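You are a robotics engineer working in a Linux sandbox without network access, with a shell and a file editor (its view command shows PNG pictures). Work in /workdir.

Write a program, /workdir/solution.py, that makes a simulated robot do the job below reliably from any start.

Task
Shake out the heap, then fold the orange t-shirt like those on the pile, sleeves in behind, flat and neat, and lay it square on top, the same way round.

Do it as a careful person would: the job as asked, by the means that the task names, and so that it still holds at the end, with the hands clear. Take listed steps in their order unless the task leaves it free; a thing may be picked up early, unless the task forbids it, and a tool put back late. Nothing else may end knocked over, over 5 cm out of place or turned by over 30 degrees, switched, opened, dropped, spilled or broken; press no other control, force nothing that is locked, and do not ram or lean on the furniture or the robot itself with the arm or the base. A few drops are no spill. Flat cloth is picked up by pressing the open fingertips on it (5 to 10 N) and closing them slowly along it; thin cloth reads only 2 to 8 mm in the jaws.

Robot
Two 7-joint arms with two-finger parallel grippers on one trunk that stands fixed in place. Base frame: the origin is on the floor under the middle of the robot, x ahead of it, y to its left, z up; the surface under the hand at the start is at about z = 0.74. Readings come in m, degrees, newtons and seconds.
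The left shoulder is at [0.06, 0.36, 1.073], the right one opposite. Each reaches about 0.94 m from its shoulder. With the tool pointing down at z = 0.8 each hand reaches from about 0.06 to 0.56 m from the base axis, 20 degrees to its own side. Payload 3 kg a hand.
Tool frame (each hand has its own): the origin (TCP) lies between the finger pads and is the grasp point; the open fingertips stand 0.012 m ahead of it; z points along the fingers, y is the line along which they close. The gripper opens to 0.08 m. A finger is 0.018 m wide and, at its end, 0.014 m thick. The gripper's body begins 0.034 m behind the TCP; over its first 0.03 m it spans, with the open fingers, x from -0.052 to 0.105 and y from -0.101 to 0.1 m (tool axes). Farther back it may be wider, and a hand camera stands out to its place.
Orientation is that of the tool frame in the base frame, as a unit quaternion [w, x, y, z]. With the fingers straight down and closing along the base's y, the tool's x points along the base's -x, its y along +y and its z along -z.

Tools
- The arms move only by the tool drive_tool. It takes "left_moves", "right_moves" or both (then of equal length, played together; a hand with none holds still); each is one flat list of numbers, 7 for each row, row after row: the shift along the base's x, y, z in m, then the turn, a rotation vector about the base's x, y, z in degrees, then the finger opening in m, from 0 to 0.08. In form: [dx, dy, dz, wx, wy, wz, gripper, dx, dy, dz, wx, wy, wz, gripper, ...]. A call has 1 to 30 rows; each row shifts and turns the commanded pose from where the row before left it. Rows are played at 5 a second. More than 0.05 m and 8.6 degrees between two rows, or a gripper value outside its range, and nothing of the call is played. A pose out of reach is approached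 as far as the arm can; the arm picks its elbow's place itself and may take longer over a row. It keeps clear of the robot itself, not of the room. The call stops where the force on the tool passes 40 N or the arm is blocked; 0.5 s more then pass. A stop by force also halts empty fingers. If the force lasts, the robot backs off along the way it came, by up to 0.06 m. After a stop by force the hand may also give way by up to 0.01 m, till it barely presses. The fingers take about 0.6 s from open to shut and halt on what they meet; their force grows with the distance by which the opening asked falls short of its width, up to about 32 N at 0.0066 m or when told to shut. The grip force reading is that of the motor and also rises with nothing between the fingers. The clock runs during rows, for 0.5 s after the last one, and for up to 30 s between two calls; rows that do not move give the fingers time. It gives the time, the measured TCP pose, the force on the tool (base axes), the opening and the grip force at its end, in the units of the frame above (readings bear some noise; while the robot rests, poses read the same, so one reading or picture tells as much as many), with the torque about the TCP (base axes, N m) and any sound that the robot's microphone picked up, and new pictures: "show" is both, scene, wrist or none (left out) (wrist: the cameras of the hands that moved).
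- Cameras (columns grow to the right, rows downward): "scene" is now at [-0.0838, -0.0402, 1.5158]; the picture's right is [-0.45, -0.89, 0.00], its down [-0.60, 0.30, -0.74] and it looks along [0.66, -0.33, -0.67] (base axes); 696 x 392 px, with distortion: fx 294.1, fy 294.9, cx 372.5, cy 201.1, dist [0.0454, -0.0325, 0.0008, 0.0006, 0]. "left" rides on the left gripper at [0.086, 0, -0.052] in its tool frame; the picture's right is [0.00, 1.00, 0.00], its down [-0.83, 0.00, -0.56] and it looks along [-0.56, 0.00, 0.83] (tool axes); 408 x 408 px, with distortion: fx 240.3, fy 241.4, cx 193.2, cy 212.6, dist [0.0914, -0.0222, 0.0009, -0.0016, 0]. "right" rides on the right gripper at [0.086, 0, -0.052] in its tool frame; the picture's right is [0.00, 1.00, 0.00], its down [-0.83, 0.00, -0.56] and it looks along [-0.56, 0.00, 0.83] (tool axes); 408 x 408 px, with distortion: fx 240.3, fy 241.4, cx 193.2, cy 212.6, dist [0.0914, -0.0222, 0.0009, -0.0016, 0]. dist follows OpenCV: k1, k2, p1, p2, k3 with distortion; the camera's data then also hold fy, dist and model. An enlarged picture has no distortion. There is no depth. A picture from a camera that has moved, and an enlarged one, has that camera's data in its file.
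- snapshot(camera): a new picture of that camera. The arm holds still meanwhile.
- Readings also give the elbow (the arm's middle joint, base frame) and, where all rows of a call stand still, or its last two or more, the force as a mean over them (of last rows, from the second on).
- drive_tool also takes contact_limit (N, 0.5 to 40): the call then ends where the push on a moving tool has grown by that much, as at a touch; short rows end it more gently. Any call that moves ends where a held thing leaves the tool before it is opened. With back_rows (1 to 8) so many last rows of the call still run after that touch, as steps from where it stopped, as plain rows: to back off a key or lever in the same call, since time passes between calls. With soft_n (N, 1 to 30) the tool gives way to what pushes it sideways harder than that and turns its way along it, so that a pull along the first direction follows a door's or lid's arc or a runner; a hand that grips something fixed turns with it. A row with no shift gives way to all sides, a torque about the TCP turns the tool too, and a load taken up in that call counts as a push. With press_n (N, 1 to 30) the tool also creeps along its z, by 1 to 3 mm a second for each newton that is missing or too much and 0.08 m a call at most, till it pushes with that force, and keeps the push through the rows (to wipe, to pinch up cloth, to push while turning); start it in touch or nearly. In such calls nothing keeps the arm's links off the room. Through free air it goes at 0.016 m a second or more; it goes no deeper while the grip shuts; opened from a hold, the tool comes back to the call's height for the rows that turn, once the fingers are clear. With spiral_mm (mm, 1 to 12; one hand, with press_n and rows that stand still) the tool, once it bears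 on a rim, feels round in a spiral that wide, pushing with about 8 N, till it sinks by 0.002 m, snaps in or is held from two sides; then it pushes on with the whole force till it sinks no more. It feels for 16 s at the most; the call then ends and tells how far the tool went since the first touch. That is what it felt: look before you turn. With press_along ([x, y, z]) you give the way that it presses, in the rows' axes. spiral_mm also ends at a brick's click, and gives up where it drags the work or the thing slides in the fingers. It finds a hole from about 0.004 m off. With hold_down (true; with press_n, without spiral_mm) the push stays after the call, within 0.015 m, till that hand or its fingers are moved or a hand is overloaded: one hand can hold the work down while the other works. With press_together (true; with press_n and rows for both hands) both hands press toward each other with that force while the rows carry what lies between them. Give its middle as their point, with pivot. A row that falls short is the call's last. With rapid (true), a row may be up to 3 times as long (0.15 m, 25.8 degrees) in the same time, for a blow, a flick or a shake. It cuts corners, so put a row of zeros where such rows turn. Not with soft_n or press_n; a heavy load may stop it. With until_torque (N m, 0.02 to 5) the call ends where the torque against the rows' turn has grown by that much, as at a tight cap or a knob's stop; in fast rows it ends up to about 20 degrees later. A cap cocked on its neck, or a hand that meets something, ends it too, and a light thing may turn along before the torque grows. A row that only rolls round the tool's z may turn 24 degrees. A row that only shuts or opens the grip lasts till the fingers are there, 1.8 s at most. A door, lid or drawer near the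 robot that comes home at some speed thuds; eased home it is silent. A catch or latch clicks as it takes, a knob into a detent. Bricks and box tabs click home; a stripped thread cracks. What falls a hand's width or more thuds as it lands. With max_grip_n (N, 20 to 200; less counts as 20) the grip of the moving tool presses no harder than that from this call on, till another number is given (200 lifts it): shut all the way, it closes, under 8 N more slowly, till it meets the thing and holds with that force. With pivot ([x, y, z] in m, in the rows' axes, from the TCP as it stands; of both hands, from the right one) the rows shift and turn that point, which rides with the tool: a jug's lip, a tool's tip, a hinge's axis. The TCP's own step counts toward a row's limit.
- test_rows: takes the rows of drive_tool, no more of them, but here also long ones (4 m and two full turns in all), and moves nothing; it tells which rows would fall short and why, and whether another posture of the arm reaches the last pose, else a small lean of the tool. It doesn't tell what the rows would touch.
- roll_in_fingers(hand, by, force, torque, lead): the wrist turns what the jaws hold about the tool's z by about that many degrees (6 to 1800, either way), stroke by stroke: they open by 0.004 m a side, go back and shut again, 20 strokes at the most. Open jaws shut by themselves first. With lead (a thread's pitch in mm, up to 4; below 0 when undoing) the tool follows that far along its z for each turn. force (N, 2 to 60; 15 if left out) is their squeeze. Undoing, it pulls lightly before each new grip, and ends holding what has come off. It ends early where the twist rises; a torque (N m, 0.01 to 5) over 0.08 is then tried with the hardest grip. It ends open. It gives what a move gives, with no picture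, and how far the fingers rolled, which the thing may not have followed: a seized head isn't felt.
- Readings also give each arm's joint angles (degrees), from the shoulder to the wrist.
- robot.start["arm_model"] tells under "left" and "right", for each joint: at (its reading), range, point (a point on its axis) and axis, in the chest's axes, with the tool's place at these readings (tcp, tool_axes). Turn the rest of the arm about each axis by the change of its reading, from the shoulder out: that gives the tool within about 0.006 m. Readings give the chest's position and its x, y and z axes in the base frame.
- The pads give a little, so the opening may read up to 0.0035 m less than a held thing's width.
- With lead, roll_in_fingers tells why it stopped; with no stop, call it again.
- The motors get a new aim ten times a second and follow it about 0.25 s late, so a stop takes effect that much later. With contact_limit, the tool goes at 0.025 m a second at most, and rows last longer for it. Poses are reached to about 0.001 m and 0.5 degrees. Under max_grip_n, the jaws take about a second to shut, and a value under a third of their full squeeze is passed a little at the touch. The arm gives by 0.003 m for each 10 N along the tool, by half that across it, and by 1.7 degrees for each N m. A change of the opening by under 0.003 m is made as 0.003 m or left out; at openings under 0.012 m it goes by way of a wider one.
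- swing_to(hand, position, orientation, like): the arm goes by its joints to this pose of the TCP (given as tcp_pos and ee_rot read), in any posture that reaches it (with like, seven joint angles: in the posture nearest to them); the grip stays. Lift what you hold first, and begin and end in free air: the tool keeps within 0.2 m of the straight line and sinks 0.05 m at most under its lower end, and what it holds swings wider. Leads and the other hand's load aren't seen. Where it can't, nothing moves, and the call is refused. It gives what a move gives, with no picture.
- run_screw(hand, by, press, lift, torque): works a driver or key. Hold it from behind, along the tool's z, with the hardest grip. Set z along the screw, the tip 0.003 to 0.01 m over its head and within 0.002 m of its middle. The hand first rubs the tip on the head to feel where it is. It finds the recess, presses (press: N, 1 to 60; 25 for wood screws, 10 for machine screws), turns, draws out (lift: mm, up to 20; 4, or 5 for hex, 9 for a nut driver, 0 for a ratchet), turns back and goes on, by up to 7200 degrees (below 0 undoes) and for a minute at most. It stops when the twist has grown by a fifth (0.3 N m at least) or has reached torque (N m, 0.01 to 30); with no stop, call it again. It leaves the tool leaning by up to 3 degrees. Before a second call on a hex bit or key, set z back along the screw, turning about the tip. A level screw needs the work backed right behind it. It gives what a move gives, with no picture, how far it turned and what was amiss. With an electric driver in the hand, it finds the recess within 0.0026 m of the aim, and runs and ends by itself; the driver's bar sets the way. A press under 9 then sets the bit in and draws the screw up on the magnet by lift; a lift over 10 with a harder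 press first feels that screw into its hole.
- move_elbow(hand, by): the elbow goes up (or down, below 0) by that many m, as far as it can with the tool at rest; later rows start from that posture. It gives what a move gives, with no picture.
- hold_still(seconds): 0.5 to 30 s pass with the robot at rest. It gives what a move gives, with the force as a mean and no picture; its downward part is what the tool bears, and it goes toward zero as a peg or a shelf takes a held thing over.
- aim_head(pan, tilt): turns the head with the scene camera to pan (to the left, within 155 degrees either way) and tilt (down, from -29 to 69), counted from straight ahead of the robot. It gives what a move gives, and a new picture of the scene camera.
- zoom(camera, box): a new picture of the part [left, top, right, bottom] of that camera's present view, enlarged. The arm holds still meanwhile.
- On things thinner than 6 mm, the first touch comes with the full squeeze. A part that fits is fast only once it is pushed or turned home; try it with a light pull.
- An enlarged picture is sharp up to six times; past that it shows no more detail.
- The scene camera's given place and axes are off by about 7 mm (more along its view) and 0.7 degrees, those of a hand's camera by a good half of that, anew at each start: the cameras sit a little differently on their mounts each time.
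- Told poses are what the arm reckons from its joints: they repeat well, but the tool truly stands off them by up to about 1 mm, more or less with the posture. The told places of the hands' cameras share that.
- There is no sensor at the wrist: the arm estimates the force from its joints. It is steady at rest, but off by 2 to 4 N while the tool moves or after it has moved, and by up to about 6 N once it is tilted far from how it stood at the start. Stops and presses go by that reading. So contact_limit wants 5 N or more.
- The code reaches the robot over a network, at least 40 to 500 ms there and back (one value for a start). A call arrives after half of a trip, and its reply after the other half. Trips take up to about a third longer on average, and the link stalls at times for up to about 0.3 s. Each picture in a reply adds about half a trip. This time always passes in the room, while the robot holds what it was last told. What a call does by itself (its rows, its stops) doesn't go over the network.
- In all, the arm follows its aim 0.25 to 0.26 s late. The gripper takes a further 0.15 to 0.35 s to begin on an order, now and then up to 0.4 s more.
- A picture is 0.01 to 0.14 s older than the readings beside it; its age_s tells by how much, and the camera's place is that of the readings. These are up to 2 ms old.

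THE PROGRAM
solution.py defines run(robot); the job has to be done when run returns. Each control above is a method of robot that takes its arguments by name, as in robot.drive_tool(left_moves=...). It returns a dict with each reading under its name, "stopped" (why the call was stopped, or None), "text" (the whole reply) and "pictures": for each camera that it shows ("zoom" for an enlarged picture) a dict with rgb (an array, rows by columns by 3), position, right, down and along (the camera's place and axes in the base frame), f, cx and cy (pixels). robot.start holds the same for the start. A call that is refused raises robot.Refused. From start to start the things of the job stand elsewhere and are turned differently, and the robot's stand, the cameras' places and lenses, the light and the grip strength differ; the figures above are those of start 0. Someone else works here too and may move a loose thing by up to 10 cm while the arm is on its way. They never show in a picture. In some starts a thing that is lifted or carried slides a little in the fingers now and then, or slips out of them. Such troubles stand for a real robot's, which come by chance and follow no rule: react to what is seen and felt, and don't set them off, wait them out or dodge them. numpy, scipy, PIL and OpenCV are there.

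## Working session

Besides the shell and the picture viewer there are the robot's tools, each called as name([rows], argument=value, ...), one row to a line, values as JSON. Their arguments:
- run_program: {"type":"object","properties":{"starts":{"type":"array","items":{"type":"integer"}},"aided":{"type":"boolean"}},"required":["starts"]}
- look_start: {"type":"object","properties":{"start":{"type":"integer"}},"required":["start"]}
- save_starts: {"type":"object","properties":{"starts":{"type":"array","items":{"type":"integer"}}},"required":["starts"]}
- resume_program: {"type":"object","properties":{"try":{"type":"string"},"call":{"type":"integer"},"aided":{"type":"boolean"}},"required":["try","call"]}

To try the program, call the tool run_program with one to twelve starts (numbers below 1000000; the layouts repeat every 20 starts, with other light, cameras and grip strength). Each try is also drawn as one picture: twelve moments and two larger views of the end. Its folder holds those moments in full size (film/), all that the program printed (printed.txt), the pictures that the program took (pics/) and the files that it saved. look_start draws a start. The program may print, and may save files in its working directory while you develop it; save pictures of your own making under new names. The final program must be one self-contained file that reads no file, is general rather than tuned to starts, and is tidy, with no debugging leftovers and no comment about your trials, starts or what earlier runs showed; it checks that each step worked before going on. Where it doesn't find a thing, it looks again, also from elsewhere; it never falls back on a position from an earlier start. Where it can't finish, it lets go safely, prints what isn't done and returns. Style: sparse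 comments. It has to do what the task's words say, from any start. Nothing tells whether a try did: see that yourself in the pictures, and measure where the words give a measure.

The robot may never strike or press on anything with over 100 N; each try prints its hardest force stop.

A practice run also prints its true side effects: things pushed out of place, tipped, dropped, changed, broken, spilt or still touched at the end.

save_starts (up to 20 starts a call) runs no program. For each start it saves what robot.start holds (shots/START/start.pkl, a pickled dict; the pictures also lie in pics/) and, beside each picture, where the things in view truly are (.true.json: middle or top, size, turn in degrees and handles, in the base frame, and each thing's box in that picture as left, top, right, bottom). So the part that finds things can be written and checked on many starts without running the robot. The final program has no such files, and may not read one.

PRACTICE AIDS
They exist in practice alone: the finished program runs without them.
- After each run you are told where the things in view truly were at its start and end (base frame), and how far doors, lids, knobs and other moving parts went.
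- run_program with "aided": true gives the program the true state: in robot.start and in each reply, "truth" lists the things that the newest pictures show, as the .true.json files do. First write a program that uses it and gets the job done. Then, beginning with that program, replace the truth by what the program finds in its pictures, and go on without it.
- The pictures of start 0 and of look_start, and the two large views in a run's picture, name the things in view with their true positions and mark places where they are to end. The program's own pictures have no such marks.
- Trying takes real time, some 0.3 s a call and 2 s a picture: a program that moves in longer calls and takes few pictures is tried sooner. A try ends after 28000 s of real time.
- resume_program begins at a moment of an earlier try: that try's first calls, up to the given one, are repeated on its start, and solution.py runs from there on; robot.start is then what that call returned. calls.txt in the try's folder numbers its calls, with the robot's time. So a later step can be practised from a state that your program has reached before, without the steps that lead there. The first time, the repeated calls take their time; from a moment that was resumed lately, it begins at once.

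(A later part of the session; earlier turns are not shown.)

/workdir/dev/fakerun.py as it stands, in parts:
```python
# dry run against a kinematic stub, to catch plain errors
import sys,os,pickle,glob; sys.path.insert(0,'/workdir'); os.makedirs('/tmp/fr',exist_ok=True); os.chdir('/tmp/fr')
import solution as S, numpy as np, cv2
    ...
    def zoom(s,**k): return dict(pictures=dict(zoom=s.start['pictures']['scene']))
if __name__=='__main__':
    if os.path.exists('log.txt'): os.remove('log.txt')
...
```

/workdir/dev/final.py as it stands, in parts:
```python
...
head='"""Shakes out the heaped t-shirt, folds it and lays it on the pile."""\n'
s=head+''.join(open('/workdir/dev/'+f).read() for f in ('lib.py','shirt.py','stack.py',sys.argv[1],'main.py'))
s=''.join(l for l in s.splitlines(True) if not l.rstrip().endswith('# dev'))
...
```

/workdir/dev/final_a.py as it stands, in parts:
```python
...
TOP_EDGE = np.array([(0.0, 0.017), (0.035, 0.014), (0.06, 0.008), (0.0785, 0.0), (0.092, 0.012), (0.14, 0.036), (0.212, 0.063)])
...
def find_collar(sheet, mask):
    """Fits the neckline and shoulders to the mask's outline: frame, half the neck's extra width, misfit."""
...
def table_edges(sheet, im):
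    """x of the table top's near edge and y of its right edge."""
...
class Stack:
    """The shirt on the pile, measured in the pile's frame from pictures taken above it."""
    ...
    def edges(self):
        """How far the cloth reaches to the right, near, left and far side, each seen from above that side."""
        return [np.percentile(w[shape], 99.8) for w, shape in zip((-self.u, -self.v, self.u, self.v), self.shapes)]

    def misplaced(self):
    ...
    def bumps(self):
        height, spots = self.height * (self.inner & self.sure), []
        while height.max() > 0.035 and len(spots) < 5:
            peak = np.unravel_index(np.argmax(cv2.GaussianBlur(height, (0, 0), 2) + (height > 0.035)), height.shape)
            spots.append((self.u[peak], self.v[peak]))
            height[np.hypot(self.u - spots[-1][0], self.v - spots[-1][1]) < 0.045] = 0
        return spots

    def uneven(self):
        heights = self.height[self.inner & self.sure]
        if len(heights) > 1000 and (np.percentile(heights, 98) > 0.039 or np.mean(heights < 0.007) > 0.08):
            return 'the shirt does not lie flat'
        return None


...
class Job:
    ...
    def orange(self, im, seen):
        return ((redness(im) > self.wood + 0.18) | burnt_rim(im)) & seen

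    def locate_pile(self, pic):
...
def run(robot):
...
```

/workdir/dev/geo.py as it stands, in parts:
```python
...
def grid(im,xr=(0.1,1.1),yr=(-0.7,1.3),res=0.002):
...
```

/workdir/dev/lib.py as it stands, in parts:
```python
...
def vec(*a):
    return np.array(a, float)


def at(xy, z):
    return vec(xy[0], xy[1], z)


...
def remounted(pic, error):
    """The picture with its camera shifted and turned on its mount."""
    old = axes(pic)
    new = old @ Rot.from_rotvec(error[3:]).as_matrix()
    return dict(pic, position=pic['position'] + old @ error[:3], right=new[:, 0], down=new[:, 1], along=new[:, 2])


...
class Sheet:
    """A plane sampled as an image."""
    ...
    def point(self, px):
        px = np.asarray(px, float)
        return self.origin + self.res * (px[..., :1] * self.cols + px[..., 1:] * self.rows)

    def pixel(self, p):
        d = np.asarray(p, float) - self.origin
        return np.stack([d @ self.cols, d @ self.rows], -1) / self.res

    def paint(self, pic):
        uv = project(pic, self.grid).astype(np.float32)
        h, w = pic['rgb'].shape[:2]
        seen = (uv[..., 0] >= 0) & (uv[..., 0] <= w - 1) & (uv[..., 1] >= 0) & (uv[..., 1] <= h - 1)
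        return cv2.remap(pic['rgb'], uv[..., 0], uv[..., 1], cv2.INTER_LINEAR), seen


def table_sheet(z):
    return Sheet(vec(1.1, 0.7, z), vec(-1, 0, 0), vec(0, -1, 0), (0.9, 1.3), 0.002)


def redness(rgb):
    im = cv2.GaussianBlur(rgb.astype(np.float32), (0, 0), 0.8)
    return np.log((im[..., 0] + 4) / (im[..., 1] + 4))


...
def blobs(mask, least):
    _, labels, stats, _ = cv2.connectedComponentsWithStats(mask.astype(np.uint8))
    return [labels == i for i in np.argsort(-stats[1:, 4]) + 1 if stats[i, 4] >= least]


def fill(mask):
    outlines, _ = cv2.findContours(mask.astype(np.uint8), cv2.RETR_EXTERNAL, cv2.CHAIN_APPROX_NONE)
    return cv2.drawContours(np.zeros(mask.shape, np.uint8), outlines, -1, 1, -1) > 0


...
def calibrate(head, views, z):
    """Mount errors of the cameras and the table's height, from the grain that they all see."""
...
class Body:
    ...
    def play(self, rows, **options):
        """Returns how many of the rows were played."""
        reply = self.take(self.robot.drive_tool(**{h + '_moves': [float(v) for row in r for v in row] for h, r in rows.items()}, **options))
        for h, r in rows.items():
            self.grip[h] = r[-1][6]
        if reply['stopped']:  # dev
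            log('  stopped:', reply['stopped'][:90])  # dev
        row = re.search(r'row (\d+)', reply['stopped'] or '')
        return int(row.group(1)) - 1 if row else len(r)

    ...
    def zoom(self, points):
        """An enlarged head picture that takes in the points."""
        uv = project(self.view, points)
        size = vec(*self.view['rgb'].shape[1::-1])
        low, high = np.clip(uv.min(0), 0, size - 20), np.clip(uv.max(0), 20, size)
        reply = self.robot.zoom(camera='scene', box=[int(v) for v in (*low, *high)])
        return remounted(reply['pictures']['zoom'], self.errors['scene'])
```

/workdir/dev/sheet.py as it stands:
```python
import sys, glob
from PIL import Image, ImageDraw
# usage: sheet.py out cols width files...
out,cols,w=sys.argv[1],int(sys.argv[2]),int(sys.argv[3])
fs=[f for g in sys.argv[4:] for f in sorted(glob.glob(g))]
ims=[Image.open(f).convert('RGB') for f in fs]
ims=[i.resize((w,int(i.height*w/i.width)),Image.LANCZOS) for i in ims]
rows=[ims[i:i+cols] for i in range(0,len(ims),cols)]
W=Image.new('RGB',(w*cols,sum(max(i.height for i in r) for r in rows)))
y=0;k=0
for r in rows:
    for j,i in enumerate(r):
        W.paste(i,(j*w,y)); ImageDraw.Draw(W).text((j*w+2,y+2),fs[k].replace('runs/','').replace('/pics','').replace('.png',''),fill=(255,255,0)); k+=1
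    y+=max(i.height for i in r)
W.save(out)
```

```bash
cd /workdir; cat > dev/replay.py <<'E'
# offline: replay.py run...  -> calibration, every stack inspection of the run, pictures in /tmp/rp
import sys,os,glob,json,re; sys.path.insert(0,'/workdir'); sys.path.insert(0,'/workdir/dev')
import numpy as np, cv2, importlib
S=importlib.import_module(os.environ.get('MOD','final_a'))
def load(f):
    d=json.load(open(f[:-4]+'.json')); d={k:(np.array(v) if isinstance(v,list) else v) for k,v in d.items()}
    d['rgb']=cv2.imread(f)[...,::-1].copy(); return d
def setup(r):
    fs=sorted(glob.glob(r+'/pics/*.png'),key=lambda f:int(os.path.basename(f).split('_')[0]))
    hands=[f for f in fs if f.endswith(('left.png','right.png'))][:6]; zoom=[f for f in fs if 'zoom' in f]
    views=[(os.path.basename(f)[:-4].split('_')[1],load(f)) for f in hands]
    job=S.Job.__new__(S.Job); head=load(zoom[0])
    job.errors,job.z=S.calibrate(head,views,0.74); head=S.remounted(head,job.errors['scene'])
    job.sheet=S.table_sheet(job.z); job.xy=job.sheet.grid[...,:2]; im,seen=job.sheet.paint(head)
    job.edges=S.vec(*S.table_edges(job.sheet,im)); job.top=(job.xy>job.edges+0.02).all(-1)&(job.xy[...,0]<1.0)
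    job.wood=np.median(S.redness(im)[seen&job.top&(im[...,0]<245)]); job.locate_pile(head)
    job.fs=fs; job.pic=lambda f:S.remounted(load(f),job.errors[{'zoom':'scene'}.get(os.path.basename(f)[:-4].split('_')[1],os.path.basename(f)[:-4].split('_')[1])])
    return job
if __name__=='__main__':
    os.makedirs('/tmp/rp',exist_ok=True)
    for r in sys.argv[1:]:
        job=setup(r); L=[f for f in job.fs if f.endswith('left.png')][3:]; n=r.split('/')[-1]
        print(n,'pile',job.pile.origin.round(3),round(job.pile.angle,1),'z',round(job.z,4))
        for i in range(0,len(L)-3,4):
            pics=[job.pic(f) for f in L[i:i+4]]; st=S.Stack(job.pile,job.z+S.PILE_TOP,pics); h=st.height[st.inner&st.sure]
            print('  ',os.path.basename(L[i])[:3],'edges',np.round(st.edges(),3),'print',np.median(st.prints,0).round(3).tolist() if st.prints else None,'h',np.percentile(h,[2,50,98]).round(3),'bumps',len(st.bumps()),st.misplaced(),st.uneven())
            p=job.pile; sh=S.Sheet(S.at(p.point(0.22,0.26),job.z+0.056),S.at(-p.basis[1],0),S.at(-p.basis[0],0),(0.52,0.44),0.001)
            im=sh.paint(pics[1])[0].copy(); cv2.rectangle(im,(220-143,260-186),(220+143,260+186),(0,255,255),1)
            cv2.imwrite(f'/tmp/rp/{n}_{os.path.basename(L[i])[:3]}.png',im[...,::-1]); cv2.imwrite(f'/tmp/rp/{n}_last.png',im[...,::-1])
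E
ls -d runs/023_* | xargs -P 6 -n 1 sh -c 'python3 dev/replay.py $0 > /tmp/$(basename $0).txt 2>&1'; cat /tmp/023_*.txt; python3 dev/sheet.py /tmp/s1.png 6 300 '/tmp/rp/023*_last.png'
```

```text
023_start100 pile [0.582 0.37 ] -5.7 z 0.7411
   100 edges [0.152 0.174 0.14  0.178] print [-0.003, -0.004, -6.832] h [0.014 0.026 0.044] bumps 4 the shirt does not lie square on the pile the shirt does not lie flat
   289 edges [0.156 0.18  0.144 0.168] print [-0.006, -0.016, -5.265] h [0.016 0.026 0.056] bumps 5 None the shirt does not lie flat
   314 edges [0.156 0.18  0.15  0.168] print [-0.005, -0.016, -4.008] h [0.012 0.024 0.038] bumps 1 None None
   327 edges [0.156 0.18  0.15  0.168] print [-0.005, -0.016, -3.761] h [0.012 0.024 0.034] bumps 2 None None
023_start121 pile [0.595 0.364] -11.2 z 0.7388
   092 edges [0.152 0.182 0.144 0.176] print [0.006, -0.007, -2.296] h [0.01  0.022 0.05 ] bumps 5 None the shirt does not lie flat
   120 edges [0.154 0.18  0.146 0.176] print [0.007, -0.008, -1.437] h [0.006 0.022 0.034] bumps 1 None None
   133 edges [0.154 0.18  0.146 0.176] print [0.007, -0.008, -1.247] h [0.008 0.022 0.034] bumps 1 None None
023_start142 pile [0.584 0.359] -9.3 z 0.74
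   088 edges [0.146 0.19  0.144 0.17 ] print [0.01, -0.024, -2.418] h [0.014 0.024 0.042] bumps 4 None the shirt does not lie flat
   112 edges [0.148 0.188 0.146 0.17 ] print [0.01, -0.024, -2.5] h [0.014 0.024 0.034] bumps 1 None None
   126 edges [0.148 0.188 0.146 0.17 ] print [0.01, -0.024, -2.661] h [0.016 0.024 0.034] bumps 1 None None
023_start163 pile [0.571 0.334] -4.6 z 0.7417
023_start184 pile [0.586 0.362] -9.0 z 0.74
   096 edges [0.152 0.183 0.144 0.174] print [-0.0, -0.011, -0.197] h [0.012 0.024 0.046] bumps 3 None the shirt does not lie flat
   117 edges [0.152 0.182 0.146 0.174] print [-0.0, -0.011, -0.395] h [0.01  0.022 0.032] bumps 2 None None
   134 edges [0.153 0.182 0.148 0.174] print [-0.001, -0.012, -0.147] h [0.01  0.022 0.03 ] bumps 1 None None
023_start205 pile [0.58  0.359] 0.6 z 0.7395
   092 edges [0.148 0.176 0.142 0.186] print [0.008, -0.003, -4.085] h [0.016 0.026 0.05 ] bumps 5 None the shirt does not lie flat
   120 edges [0.148 0.176 0.142 0.186] print [0.008, -0.004, -4.969] h [0.012 0.024 0.038] bumps 5 None None
   147 edges [0.15  0.176 0.142 0.186] print [0.009, -0.003, -4.217] h [0.01  0.024 0.034] bumps 3 None None
023_start226 pile [0.58  0.381] 6.9 z 0.74
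   094 edges [0.18  0.176 0.142 0.172] print [-0.025, 0.005, -8.0] h [0.01  0.026 0.046] bumps 5 the shirt does not lie square on the pile the shirt does not lie flat
   599 edges [0.146 0.182 0.14  0.174] print [-0.006, -0.014, -0.748] h [0.016 0.028 0.046] bumps 5 None the shirt does not lie flat
   624 edges [0.146 0.18  0.142 0.174] print [-0.005, -0.015, -0.359] h [0.012 0.026 0.038] bumps 5 None None
   649 edges [0.146 0.18  0.14  0.174] print [-0.004, -0.014, -0.298] h [0.012 0.026 0.036] bumps 2 None None
023_start247 pile [0.585 0.336] 3.8 z 0.7407
   089 edges [0.146 0.192 0.146 0.17 ] print [0.009, -0.024, 0.382] h [0.018 0.028 0.042] bumps 5 None the shirt does not lie flat
   117 edges [0.148 0.19  0.148 0.17 ] print [0.01, -0.025, -0.19] h [0.012 0.024 0.03 ] bumps 0 None None
023_start268 pile [0.576 0.39 ] 4.9 z 0.7405
   091 edges [0.146 0.184 0.15  0.168] print [0.008, -0.022, -2.596] h [0.014 0.026 0.042] bumps 4 None the shirt does not lie flat
   115 edges [0.146 0.184 0.152 0.169] print [0.008, -0.022, -2.244] h [0.014 0.024 0.034] bumps 1 None None
   129 edges [0.146 0.186 0.15  0.17 ] print [0.008, -0.022, -2.26] h [0.014 0.024 0.032] bumps 2 None None
023_start289 pile [0.568 0.391] 5.6 z 0.7403
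   094 edges [0.144 0.18  0.14  0.184] print [0.006, -0.01, -1.196] h [0.016 0.024 0.042] bumps 5 None the shirt does not lie flat
   122 edges [0.144 0.18  0.14  0.184] print [0.007, -0.01, -2.172] h [0.012 0.022 0.032] bumps 0 None None
023_start310 pile [0.585 0.383] -4.1 z 0.7385
   096 edges [0.15  0.184 0.142 0.174] print [0.006, -0.016, -2.334] h [0.018 0.028 0.058] bumps 5 None the shirt does not lie flat
   123 edges [0.15  0.184 0.144 0.174] print [0.006, -0.017, -2.519] h [0.016 0.026 0.04 ] bumps 2 None the shirt does not lie flat
   140 edges [0.15  0.184 0.144 0.174] print [0.006, -0.017, -2.266] h [0.016 0.026 0.038] bumps 2 None None
023_start331 pile [0.589 0.369] -4.2 z 0.7398
   092 edges [0.15  0.2   0.146 0.168] print [-0.0, -0.028, 0.831] h [0.012 0.026 0.052] bumps 5 None the shirt does not lie flat
   120 edges [0.15  0.198 0.148 0.168] print [-0.0, -0.027, -0.282] h [0.01  0.024 0.032] bumps 1 None None
   134 edges [0.15  0.198 0.15  0.168] print [-0.0, -0.028, 0.586] h [0.01  0.024 0.034] bumps 1 None None
```

View /tmp/s1.png

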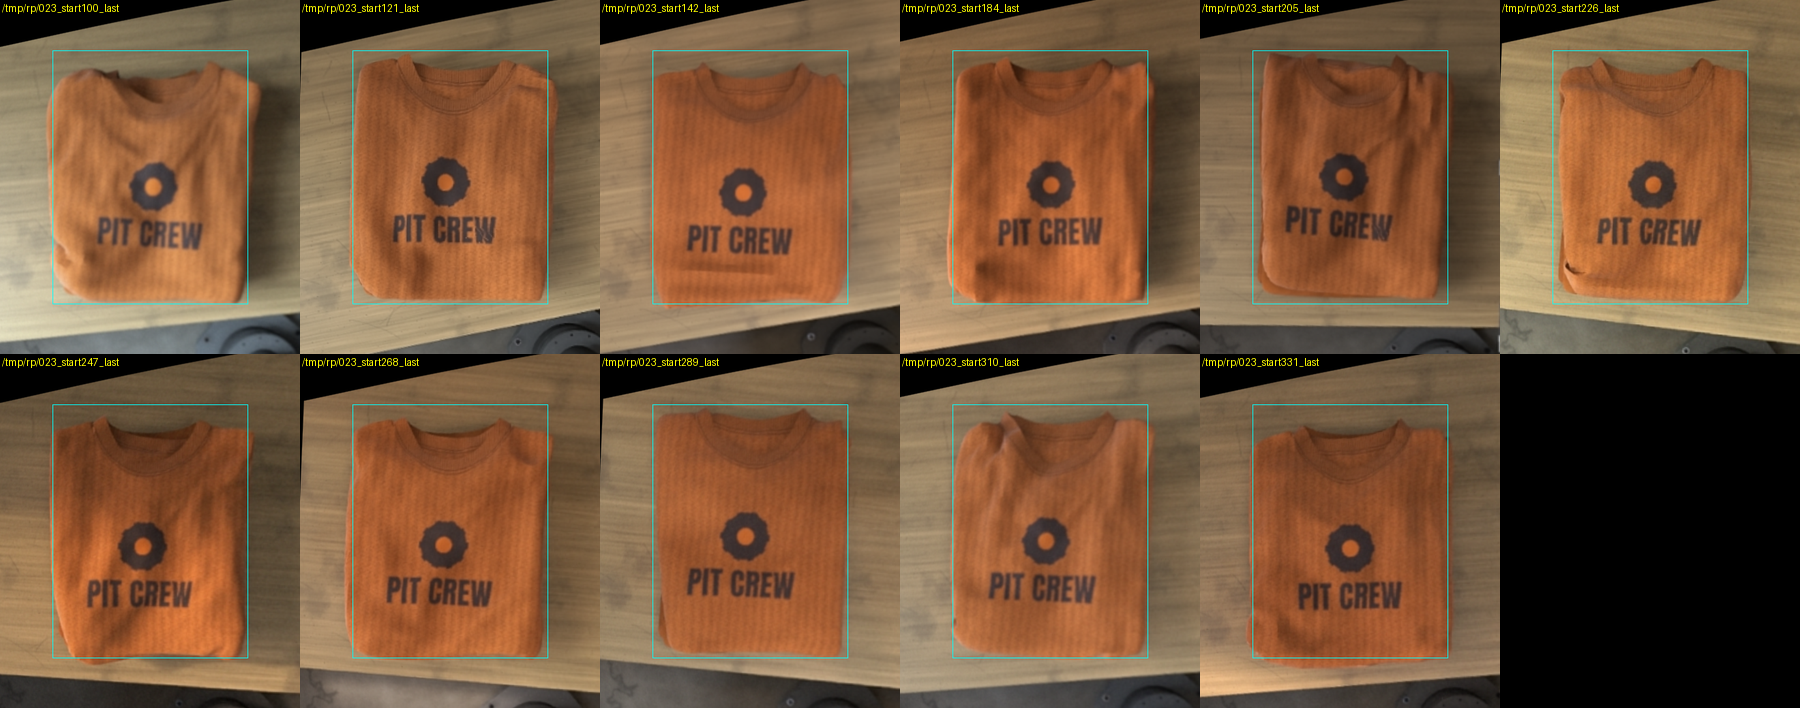

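```bash
cd /workdir; cat > dev/tops.py <<'E'
# tops.py run n1 n2 ... -> table views of zooms
import sys; sys.path.insert(0,'/workdir/dev')
from replay import *
r=sys.argv[1]; job=setup(r); n=r.split('/')[-1]
for k in sys.argv[2:]:
    f=[f for f in job.fs if os.path.basename(f).startswith(k+'_')][0]
    im,seen=job.sheet.paint(job.pic(f)); cv2.imwrite(f'/tmp/rp/t_{n}_{k}.png',im[40:420,60:620,::-1])
E
rm -f /tmp/rp/t_*; python3 dev/tops.py runs/023_start100 047 051 068 070 077 & python3 dev/tops.py runs/023_start163 048 051 065 072 078 & python3 dev/tops.py runs/023_start226 047 050 063 065 071 & wait; python3 dev/sheet.py /tmp/s1.png 5 400 '/tmp/rp/t_*'
```

```text
(no output)
```

View /tmp/s1.png

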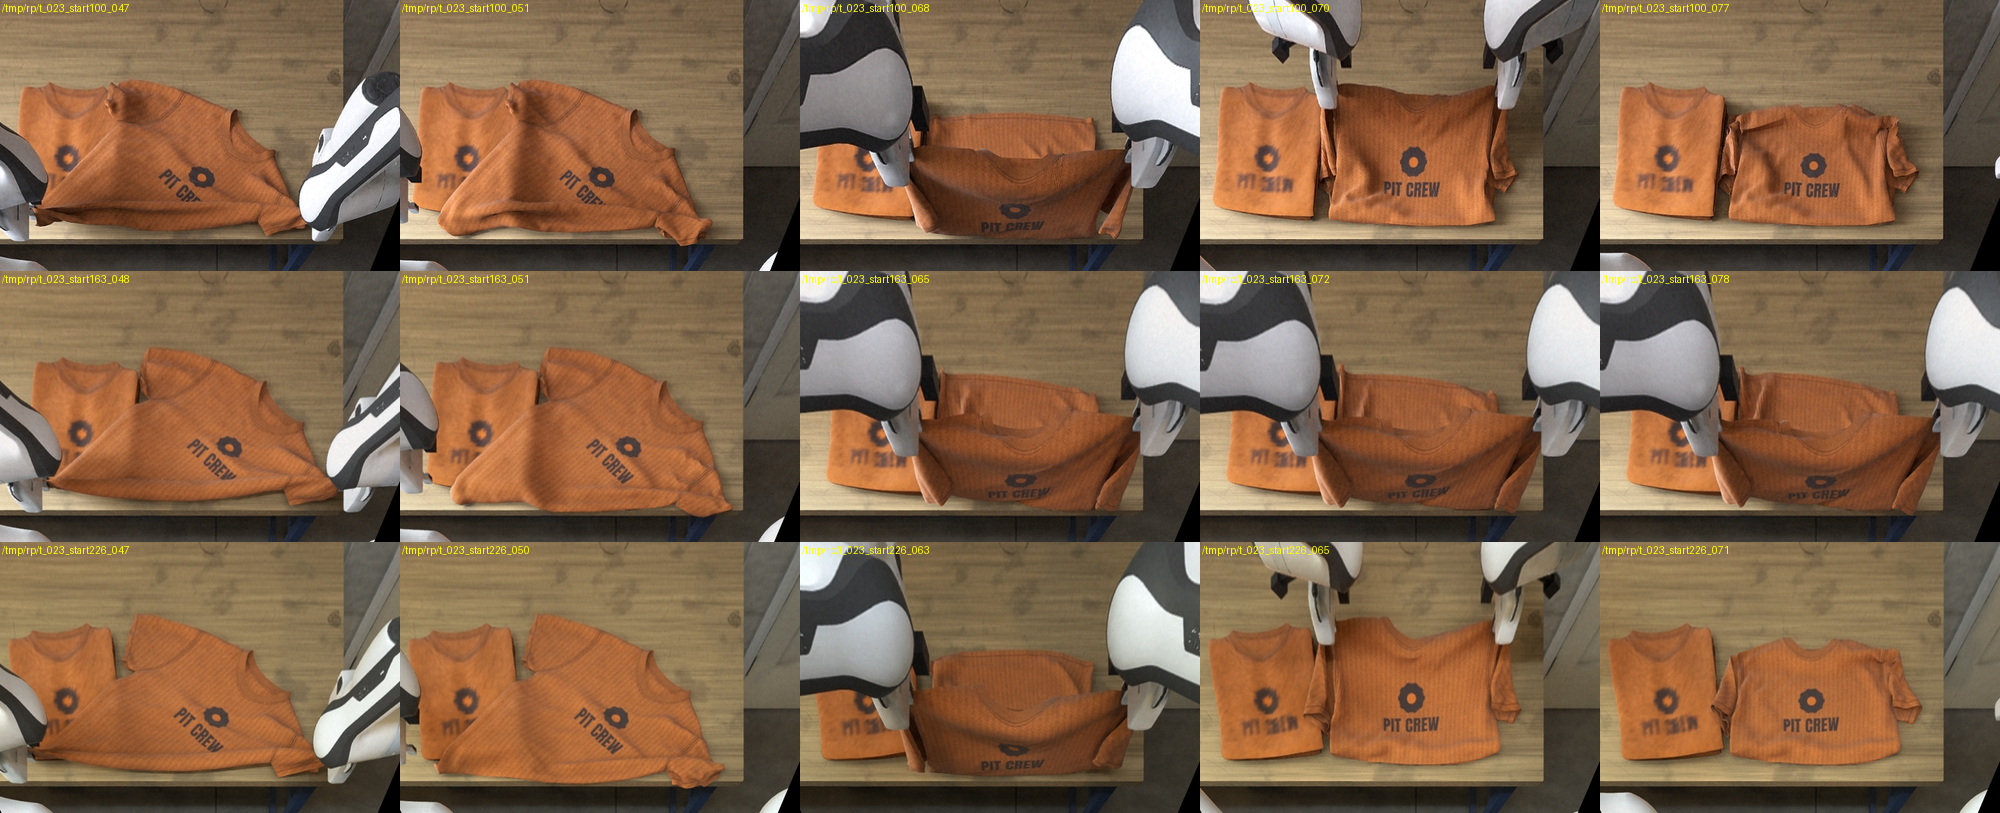

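```bash
cd /workdir; cat > /tmp/a.py <<'E'
import sys; sys.path.insert(0,'/workdir/dev')
from replay import *
r,k=sys.argv[1:3]; job=setup(r); n=r.split('/')[-1]
f=[f for f in job.fs if os.path.basename(f).startswith(k+'_')][0]; pic=job.pic(f)
im,seen=job.sheet.paint(pic); mask=S.blobs(S.fill(job.orange(im,seen)&~job.pile_mask),1000)[0]
fr,w,m=S.find_collar(job.sheet,mask); print(n,fr.origin.round(3),round(fr.angle),round(w,4),round(m,4))
sh=S.Sheet(S.vec(0.85,0.2,job.z),S.vec(-1,0,0),S.vec(0,-1,0),(0.55,0.62),0.001); im=sh.paint(pic)[0].copy()
for s in (1,-1):
    p=fr.point(s*(0.195+min(w,0.01)),0.076); print(p.round(3)); cv2.circle(im,tuple(int(v) for v in sh.pixel(S.at(p,job.z))),5,(0,255,0),1)
for u in np.linspace(-.2,.2,41): cv2.circle(im,tuple(int(v) for v in sh.pixel(S.at(fr.point(u,np.interp(abs(u),*S.TOP_EDGE.T)),job.z))),1,(0,255,255),1)
cv2.imwrite(f'/tmp/rp/u_{n}_{k}.png',im[...,::-1])
E
rm -f /tmp/rp/u_*; python3 /tmp/a.py runs/023_start100 051 & python3 /tmp/a.py runs/023_start163 051 & python3 /tmp/a.py runs/023_start226 050 & wait; python3 dev/sheet.py /tmp/s1.png 3 620 '/tmp/rp/u_*' runs/023_start100/pics/068_zoom.png runs/023_start163/pics/065_zoom.png runs/023_start226/pics/063_zoom.png; sed -n 40,62p runs/023_start163/calls.txt | tr '\n' ';' | sed 's/drive_tool/d/g'; echo;  sed -n 40,62p runs/023_start226/calls.txt | tr '\n' ';' | sed 's/drive_tool/d/g'
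```

```text
023_start163 [ 0.652 -0.213] 132 0.0019 0.0018
[ 0.455 -0.29 ]
[ 0.746 -0.025]
023_start226 [ 0.656 -0.176] 133 0.0025 0.0019
[ 0.46  -0.254]
[0.75  0.013]
023_start100 [ 0.655 -0.132] 135 0.0023 0.0017
[ 0.461 -0.217]
[0.742 0.06 ]
40 79.1 s zoom;41 81.7 s d;42 83.9 s swing_to;43 84.0 s zoom;44 87.6 s swing_to;45 90.2 s d;46 94.6 s d;47 95.4 s d;48 100.4 s d;49 102.7 s d;50 104.4 s d;51 109.4 s d;52 109.5 s zoom;53 113.5 s d;54 115.8 s d;55 117.5 s d;56 122.6 s d;57 122.7 s zoom;58 126.2 s d;59 128.5 s d;60 130.2 s d;61 135.2 s d;62 135.3 s zoom;
40 79.1 s zoom;41 81.0 s d;42 83.2 s swing_to;43 83.3 s zoom;44 86.7 s swing_to;45 89.5 s d;46 97.2 s d;47 98.7 s d;48 102.9 s d;49 105.3 s d;50 107.1 s d;51 112.3 s d;52 112.5 s zoom;53 115.8 s d;54 116.0 s zoom;55 117.9 s d;56 119.8 s d;57 122.0 s swing_to;58 124.6 s swing_to;59 124.7 s zoom;60 129.4 s d;61 139.1 s d;62 142.1 s d;
```

View /tmp/s1.png

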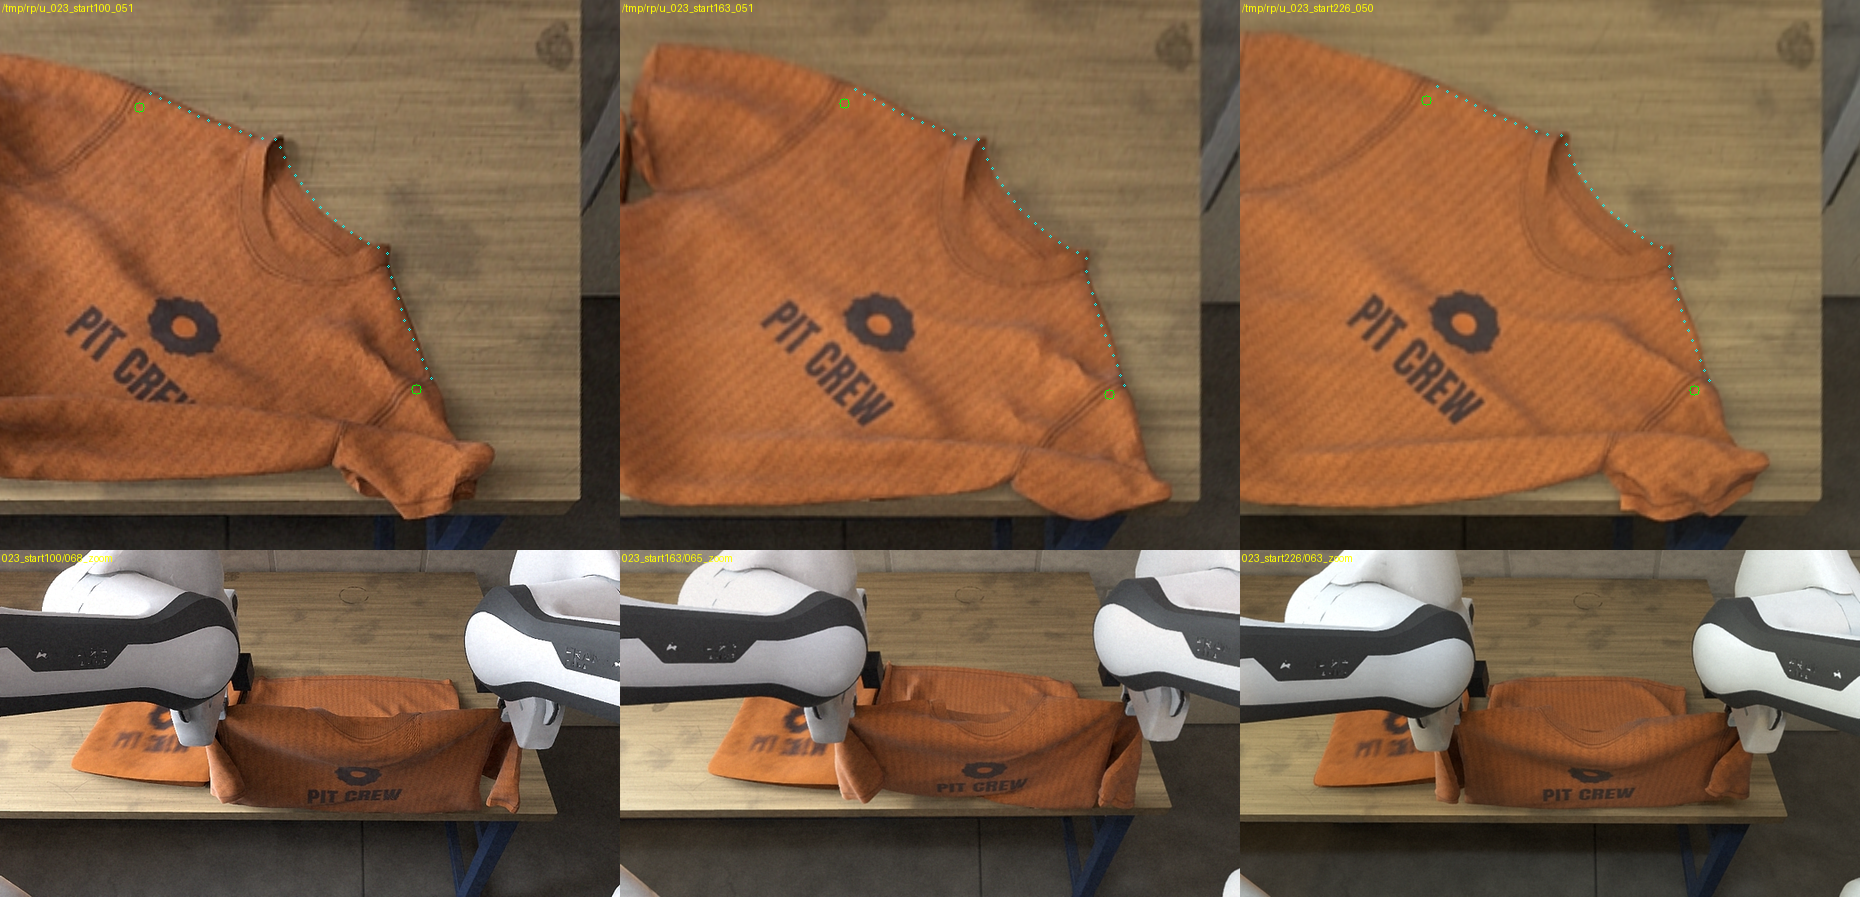

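```bash
cd /workdir; ls runs/023_start163/pics/*.png | xargs -n1 basename | sed 's/.png//' | tr '\n' ' '; ls runs/023_start163/film; cd runs/023_start163/pics; python3 /workdir/dev/sheet.py /tmp/s1.png 4 480 022_scene.png 027_zoom.png 035_zoom.png 043_zoom.png 078_zoom.png 086_scene.png 088_scene.png 097_zoom.png 108_scene.png 111_zoom.png 125_zoom.png 130_zoom.png 140_zoom.png 152_zoom.png 184_zoom.png 188_zoom.png
```

```text
000_left 000_right 000_scene 002_left 003_right 006_left 007_right 009_scene 010_zoom 011_zoom 013_right 022_scene 024_scene 026_scene 027_zoom 034_scene 035_zoom 038_zoom 040_zoom 043_zoom 047_scene 048_zoom 051_zoom 065_zoom 072_zoom 078_zoom 086_scene 088_scene 095_scene 096_zoom 097_zoom 099_right 106_scene 108_scene 110_scene 111_zoom 117_scene 118_zoom 121_zoom 123_zoom 125_zoom 129_scene 130_zoom 140_zoom 152_zoom 153_zoom 156_right 163_scene 165_scene 167_scene 168_zoom 170_zoom 176_scene 177_zoom 180_zoom 182_zoom 184_zoom 187_scene 188_zoom 198_zoom 206_scene 208_scene 210_scene 211_zoom 216_scene 217_zoom 220_zoom 223_scene 224_zoom 233_zoom 241_scene 243_scene 245_scene 246_zoom 252_scene 253_zoom 256_zoom 258_zoom 260_zoom 263_scene 264_zoom 273_zoom 281_scene 283_scene 285_scene 286_zoom 291_scene 292_zoom 295_zoom 297_zoom 299_zoom 302_scene 303_zoom 306_zoom 313_scene 314_zoom 326_scene 327_zoom 328_zoom 330_right 336_scene 338_scene 340_scene 341_zoom 347_scene 348_zoom 351_zoom 353_zoom 355_zoom 358_scene 359_zoom 363_zoom 379_zoom 384_zoom 389_zoom 396_scene 398_scene 404_scene 405_zoom 406_zoom 408_right 414_scene 416_scene 418_scene 419_zoom 424_scene 425_zoom 428_zoom 430_zoom 433_scene 434_zoom 443_zoom 450_scene 452_scene 454_scene 455_zoom 460_scene 461_zoom 464_zoom 466_zoom 469_scene 470_zoom 479_zoom 486_scene 488_scene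 490_scene 491_zoom 496_scene 497_zoom 500_zoom 502_zoom 504_zoom 507_scene 508_zoom 517_zoom 524_scene 526_scene 528_scene 529_zoom 534_scene 535_zoom 538_zoom 540_zoom 543_scene 544_zoom 553_zoom 560_scene 562_scene 564_scene 565_zoom 570_scene 571_zoom 574_zoom 576_zoom 579_scene 580_zoom 589_zoom 599_scene 601_scene 00_0s.png
01_147s.png
02_381s.png
03_536s.png
04_695s.png
05_824s.png
06_907s.png
07_990s.png
08_1090s.png
09_1147s.png
10_1182s.png
11_1236s.png
```

View /tmp/s1.png

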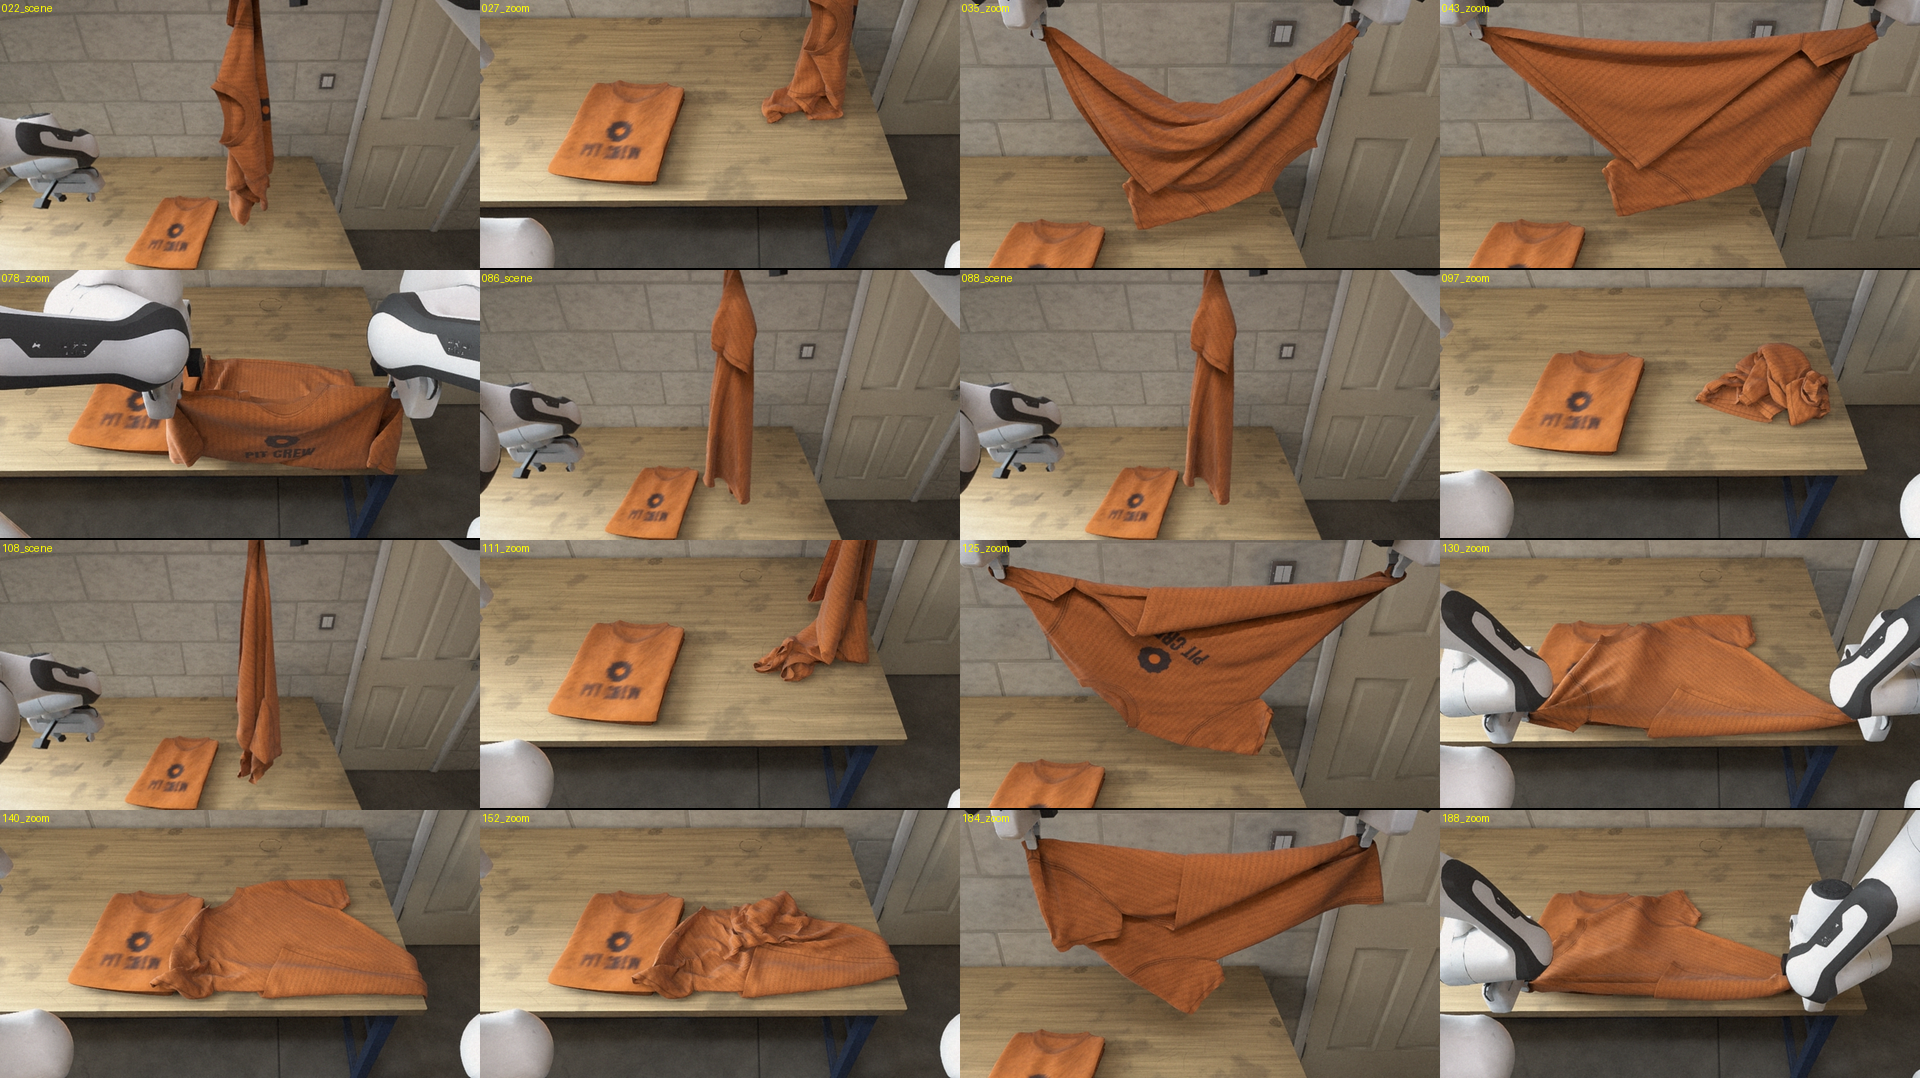

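```bash
cd /workdir; python3 dev/sheet.py /tmp/s1.png 4 480 /tmp/rp/023_start100_100.png /tmp/rp/023_start226_094.png /tmp/rp/023_start205_092.png /tmp/rp/023_start310_096.png runs/023_start100/pics/077_zoom.png runs/023_start226/pics/071_zoom.png runs/023_start100/pics/089_zoom.png runs/023_start226/pics/084_zoom.png runs/023_start100/pics/042_zoom.png runs/023_start226/pics/042_zoom.png runs/023_start121/pics/04[0-3]_zoom.png
```

```text
(no output)
```

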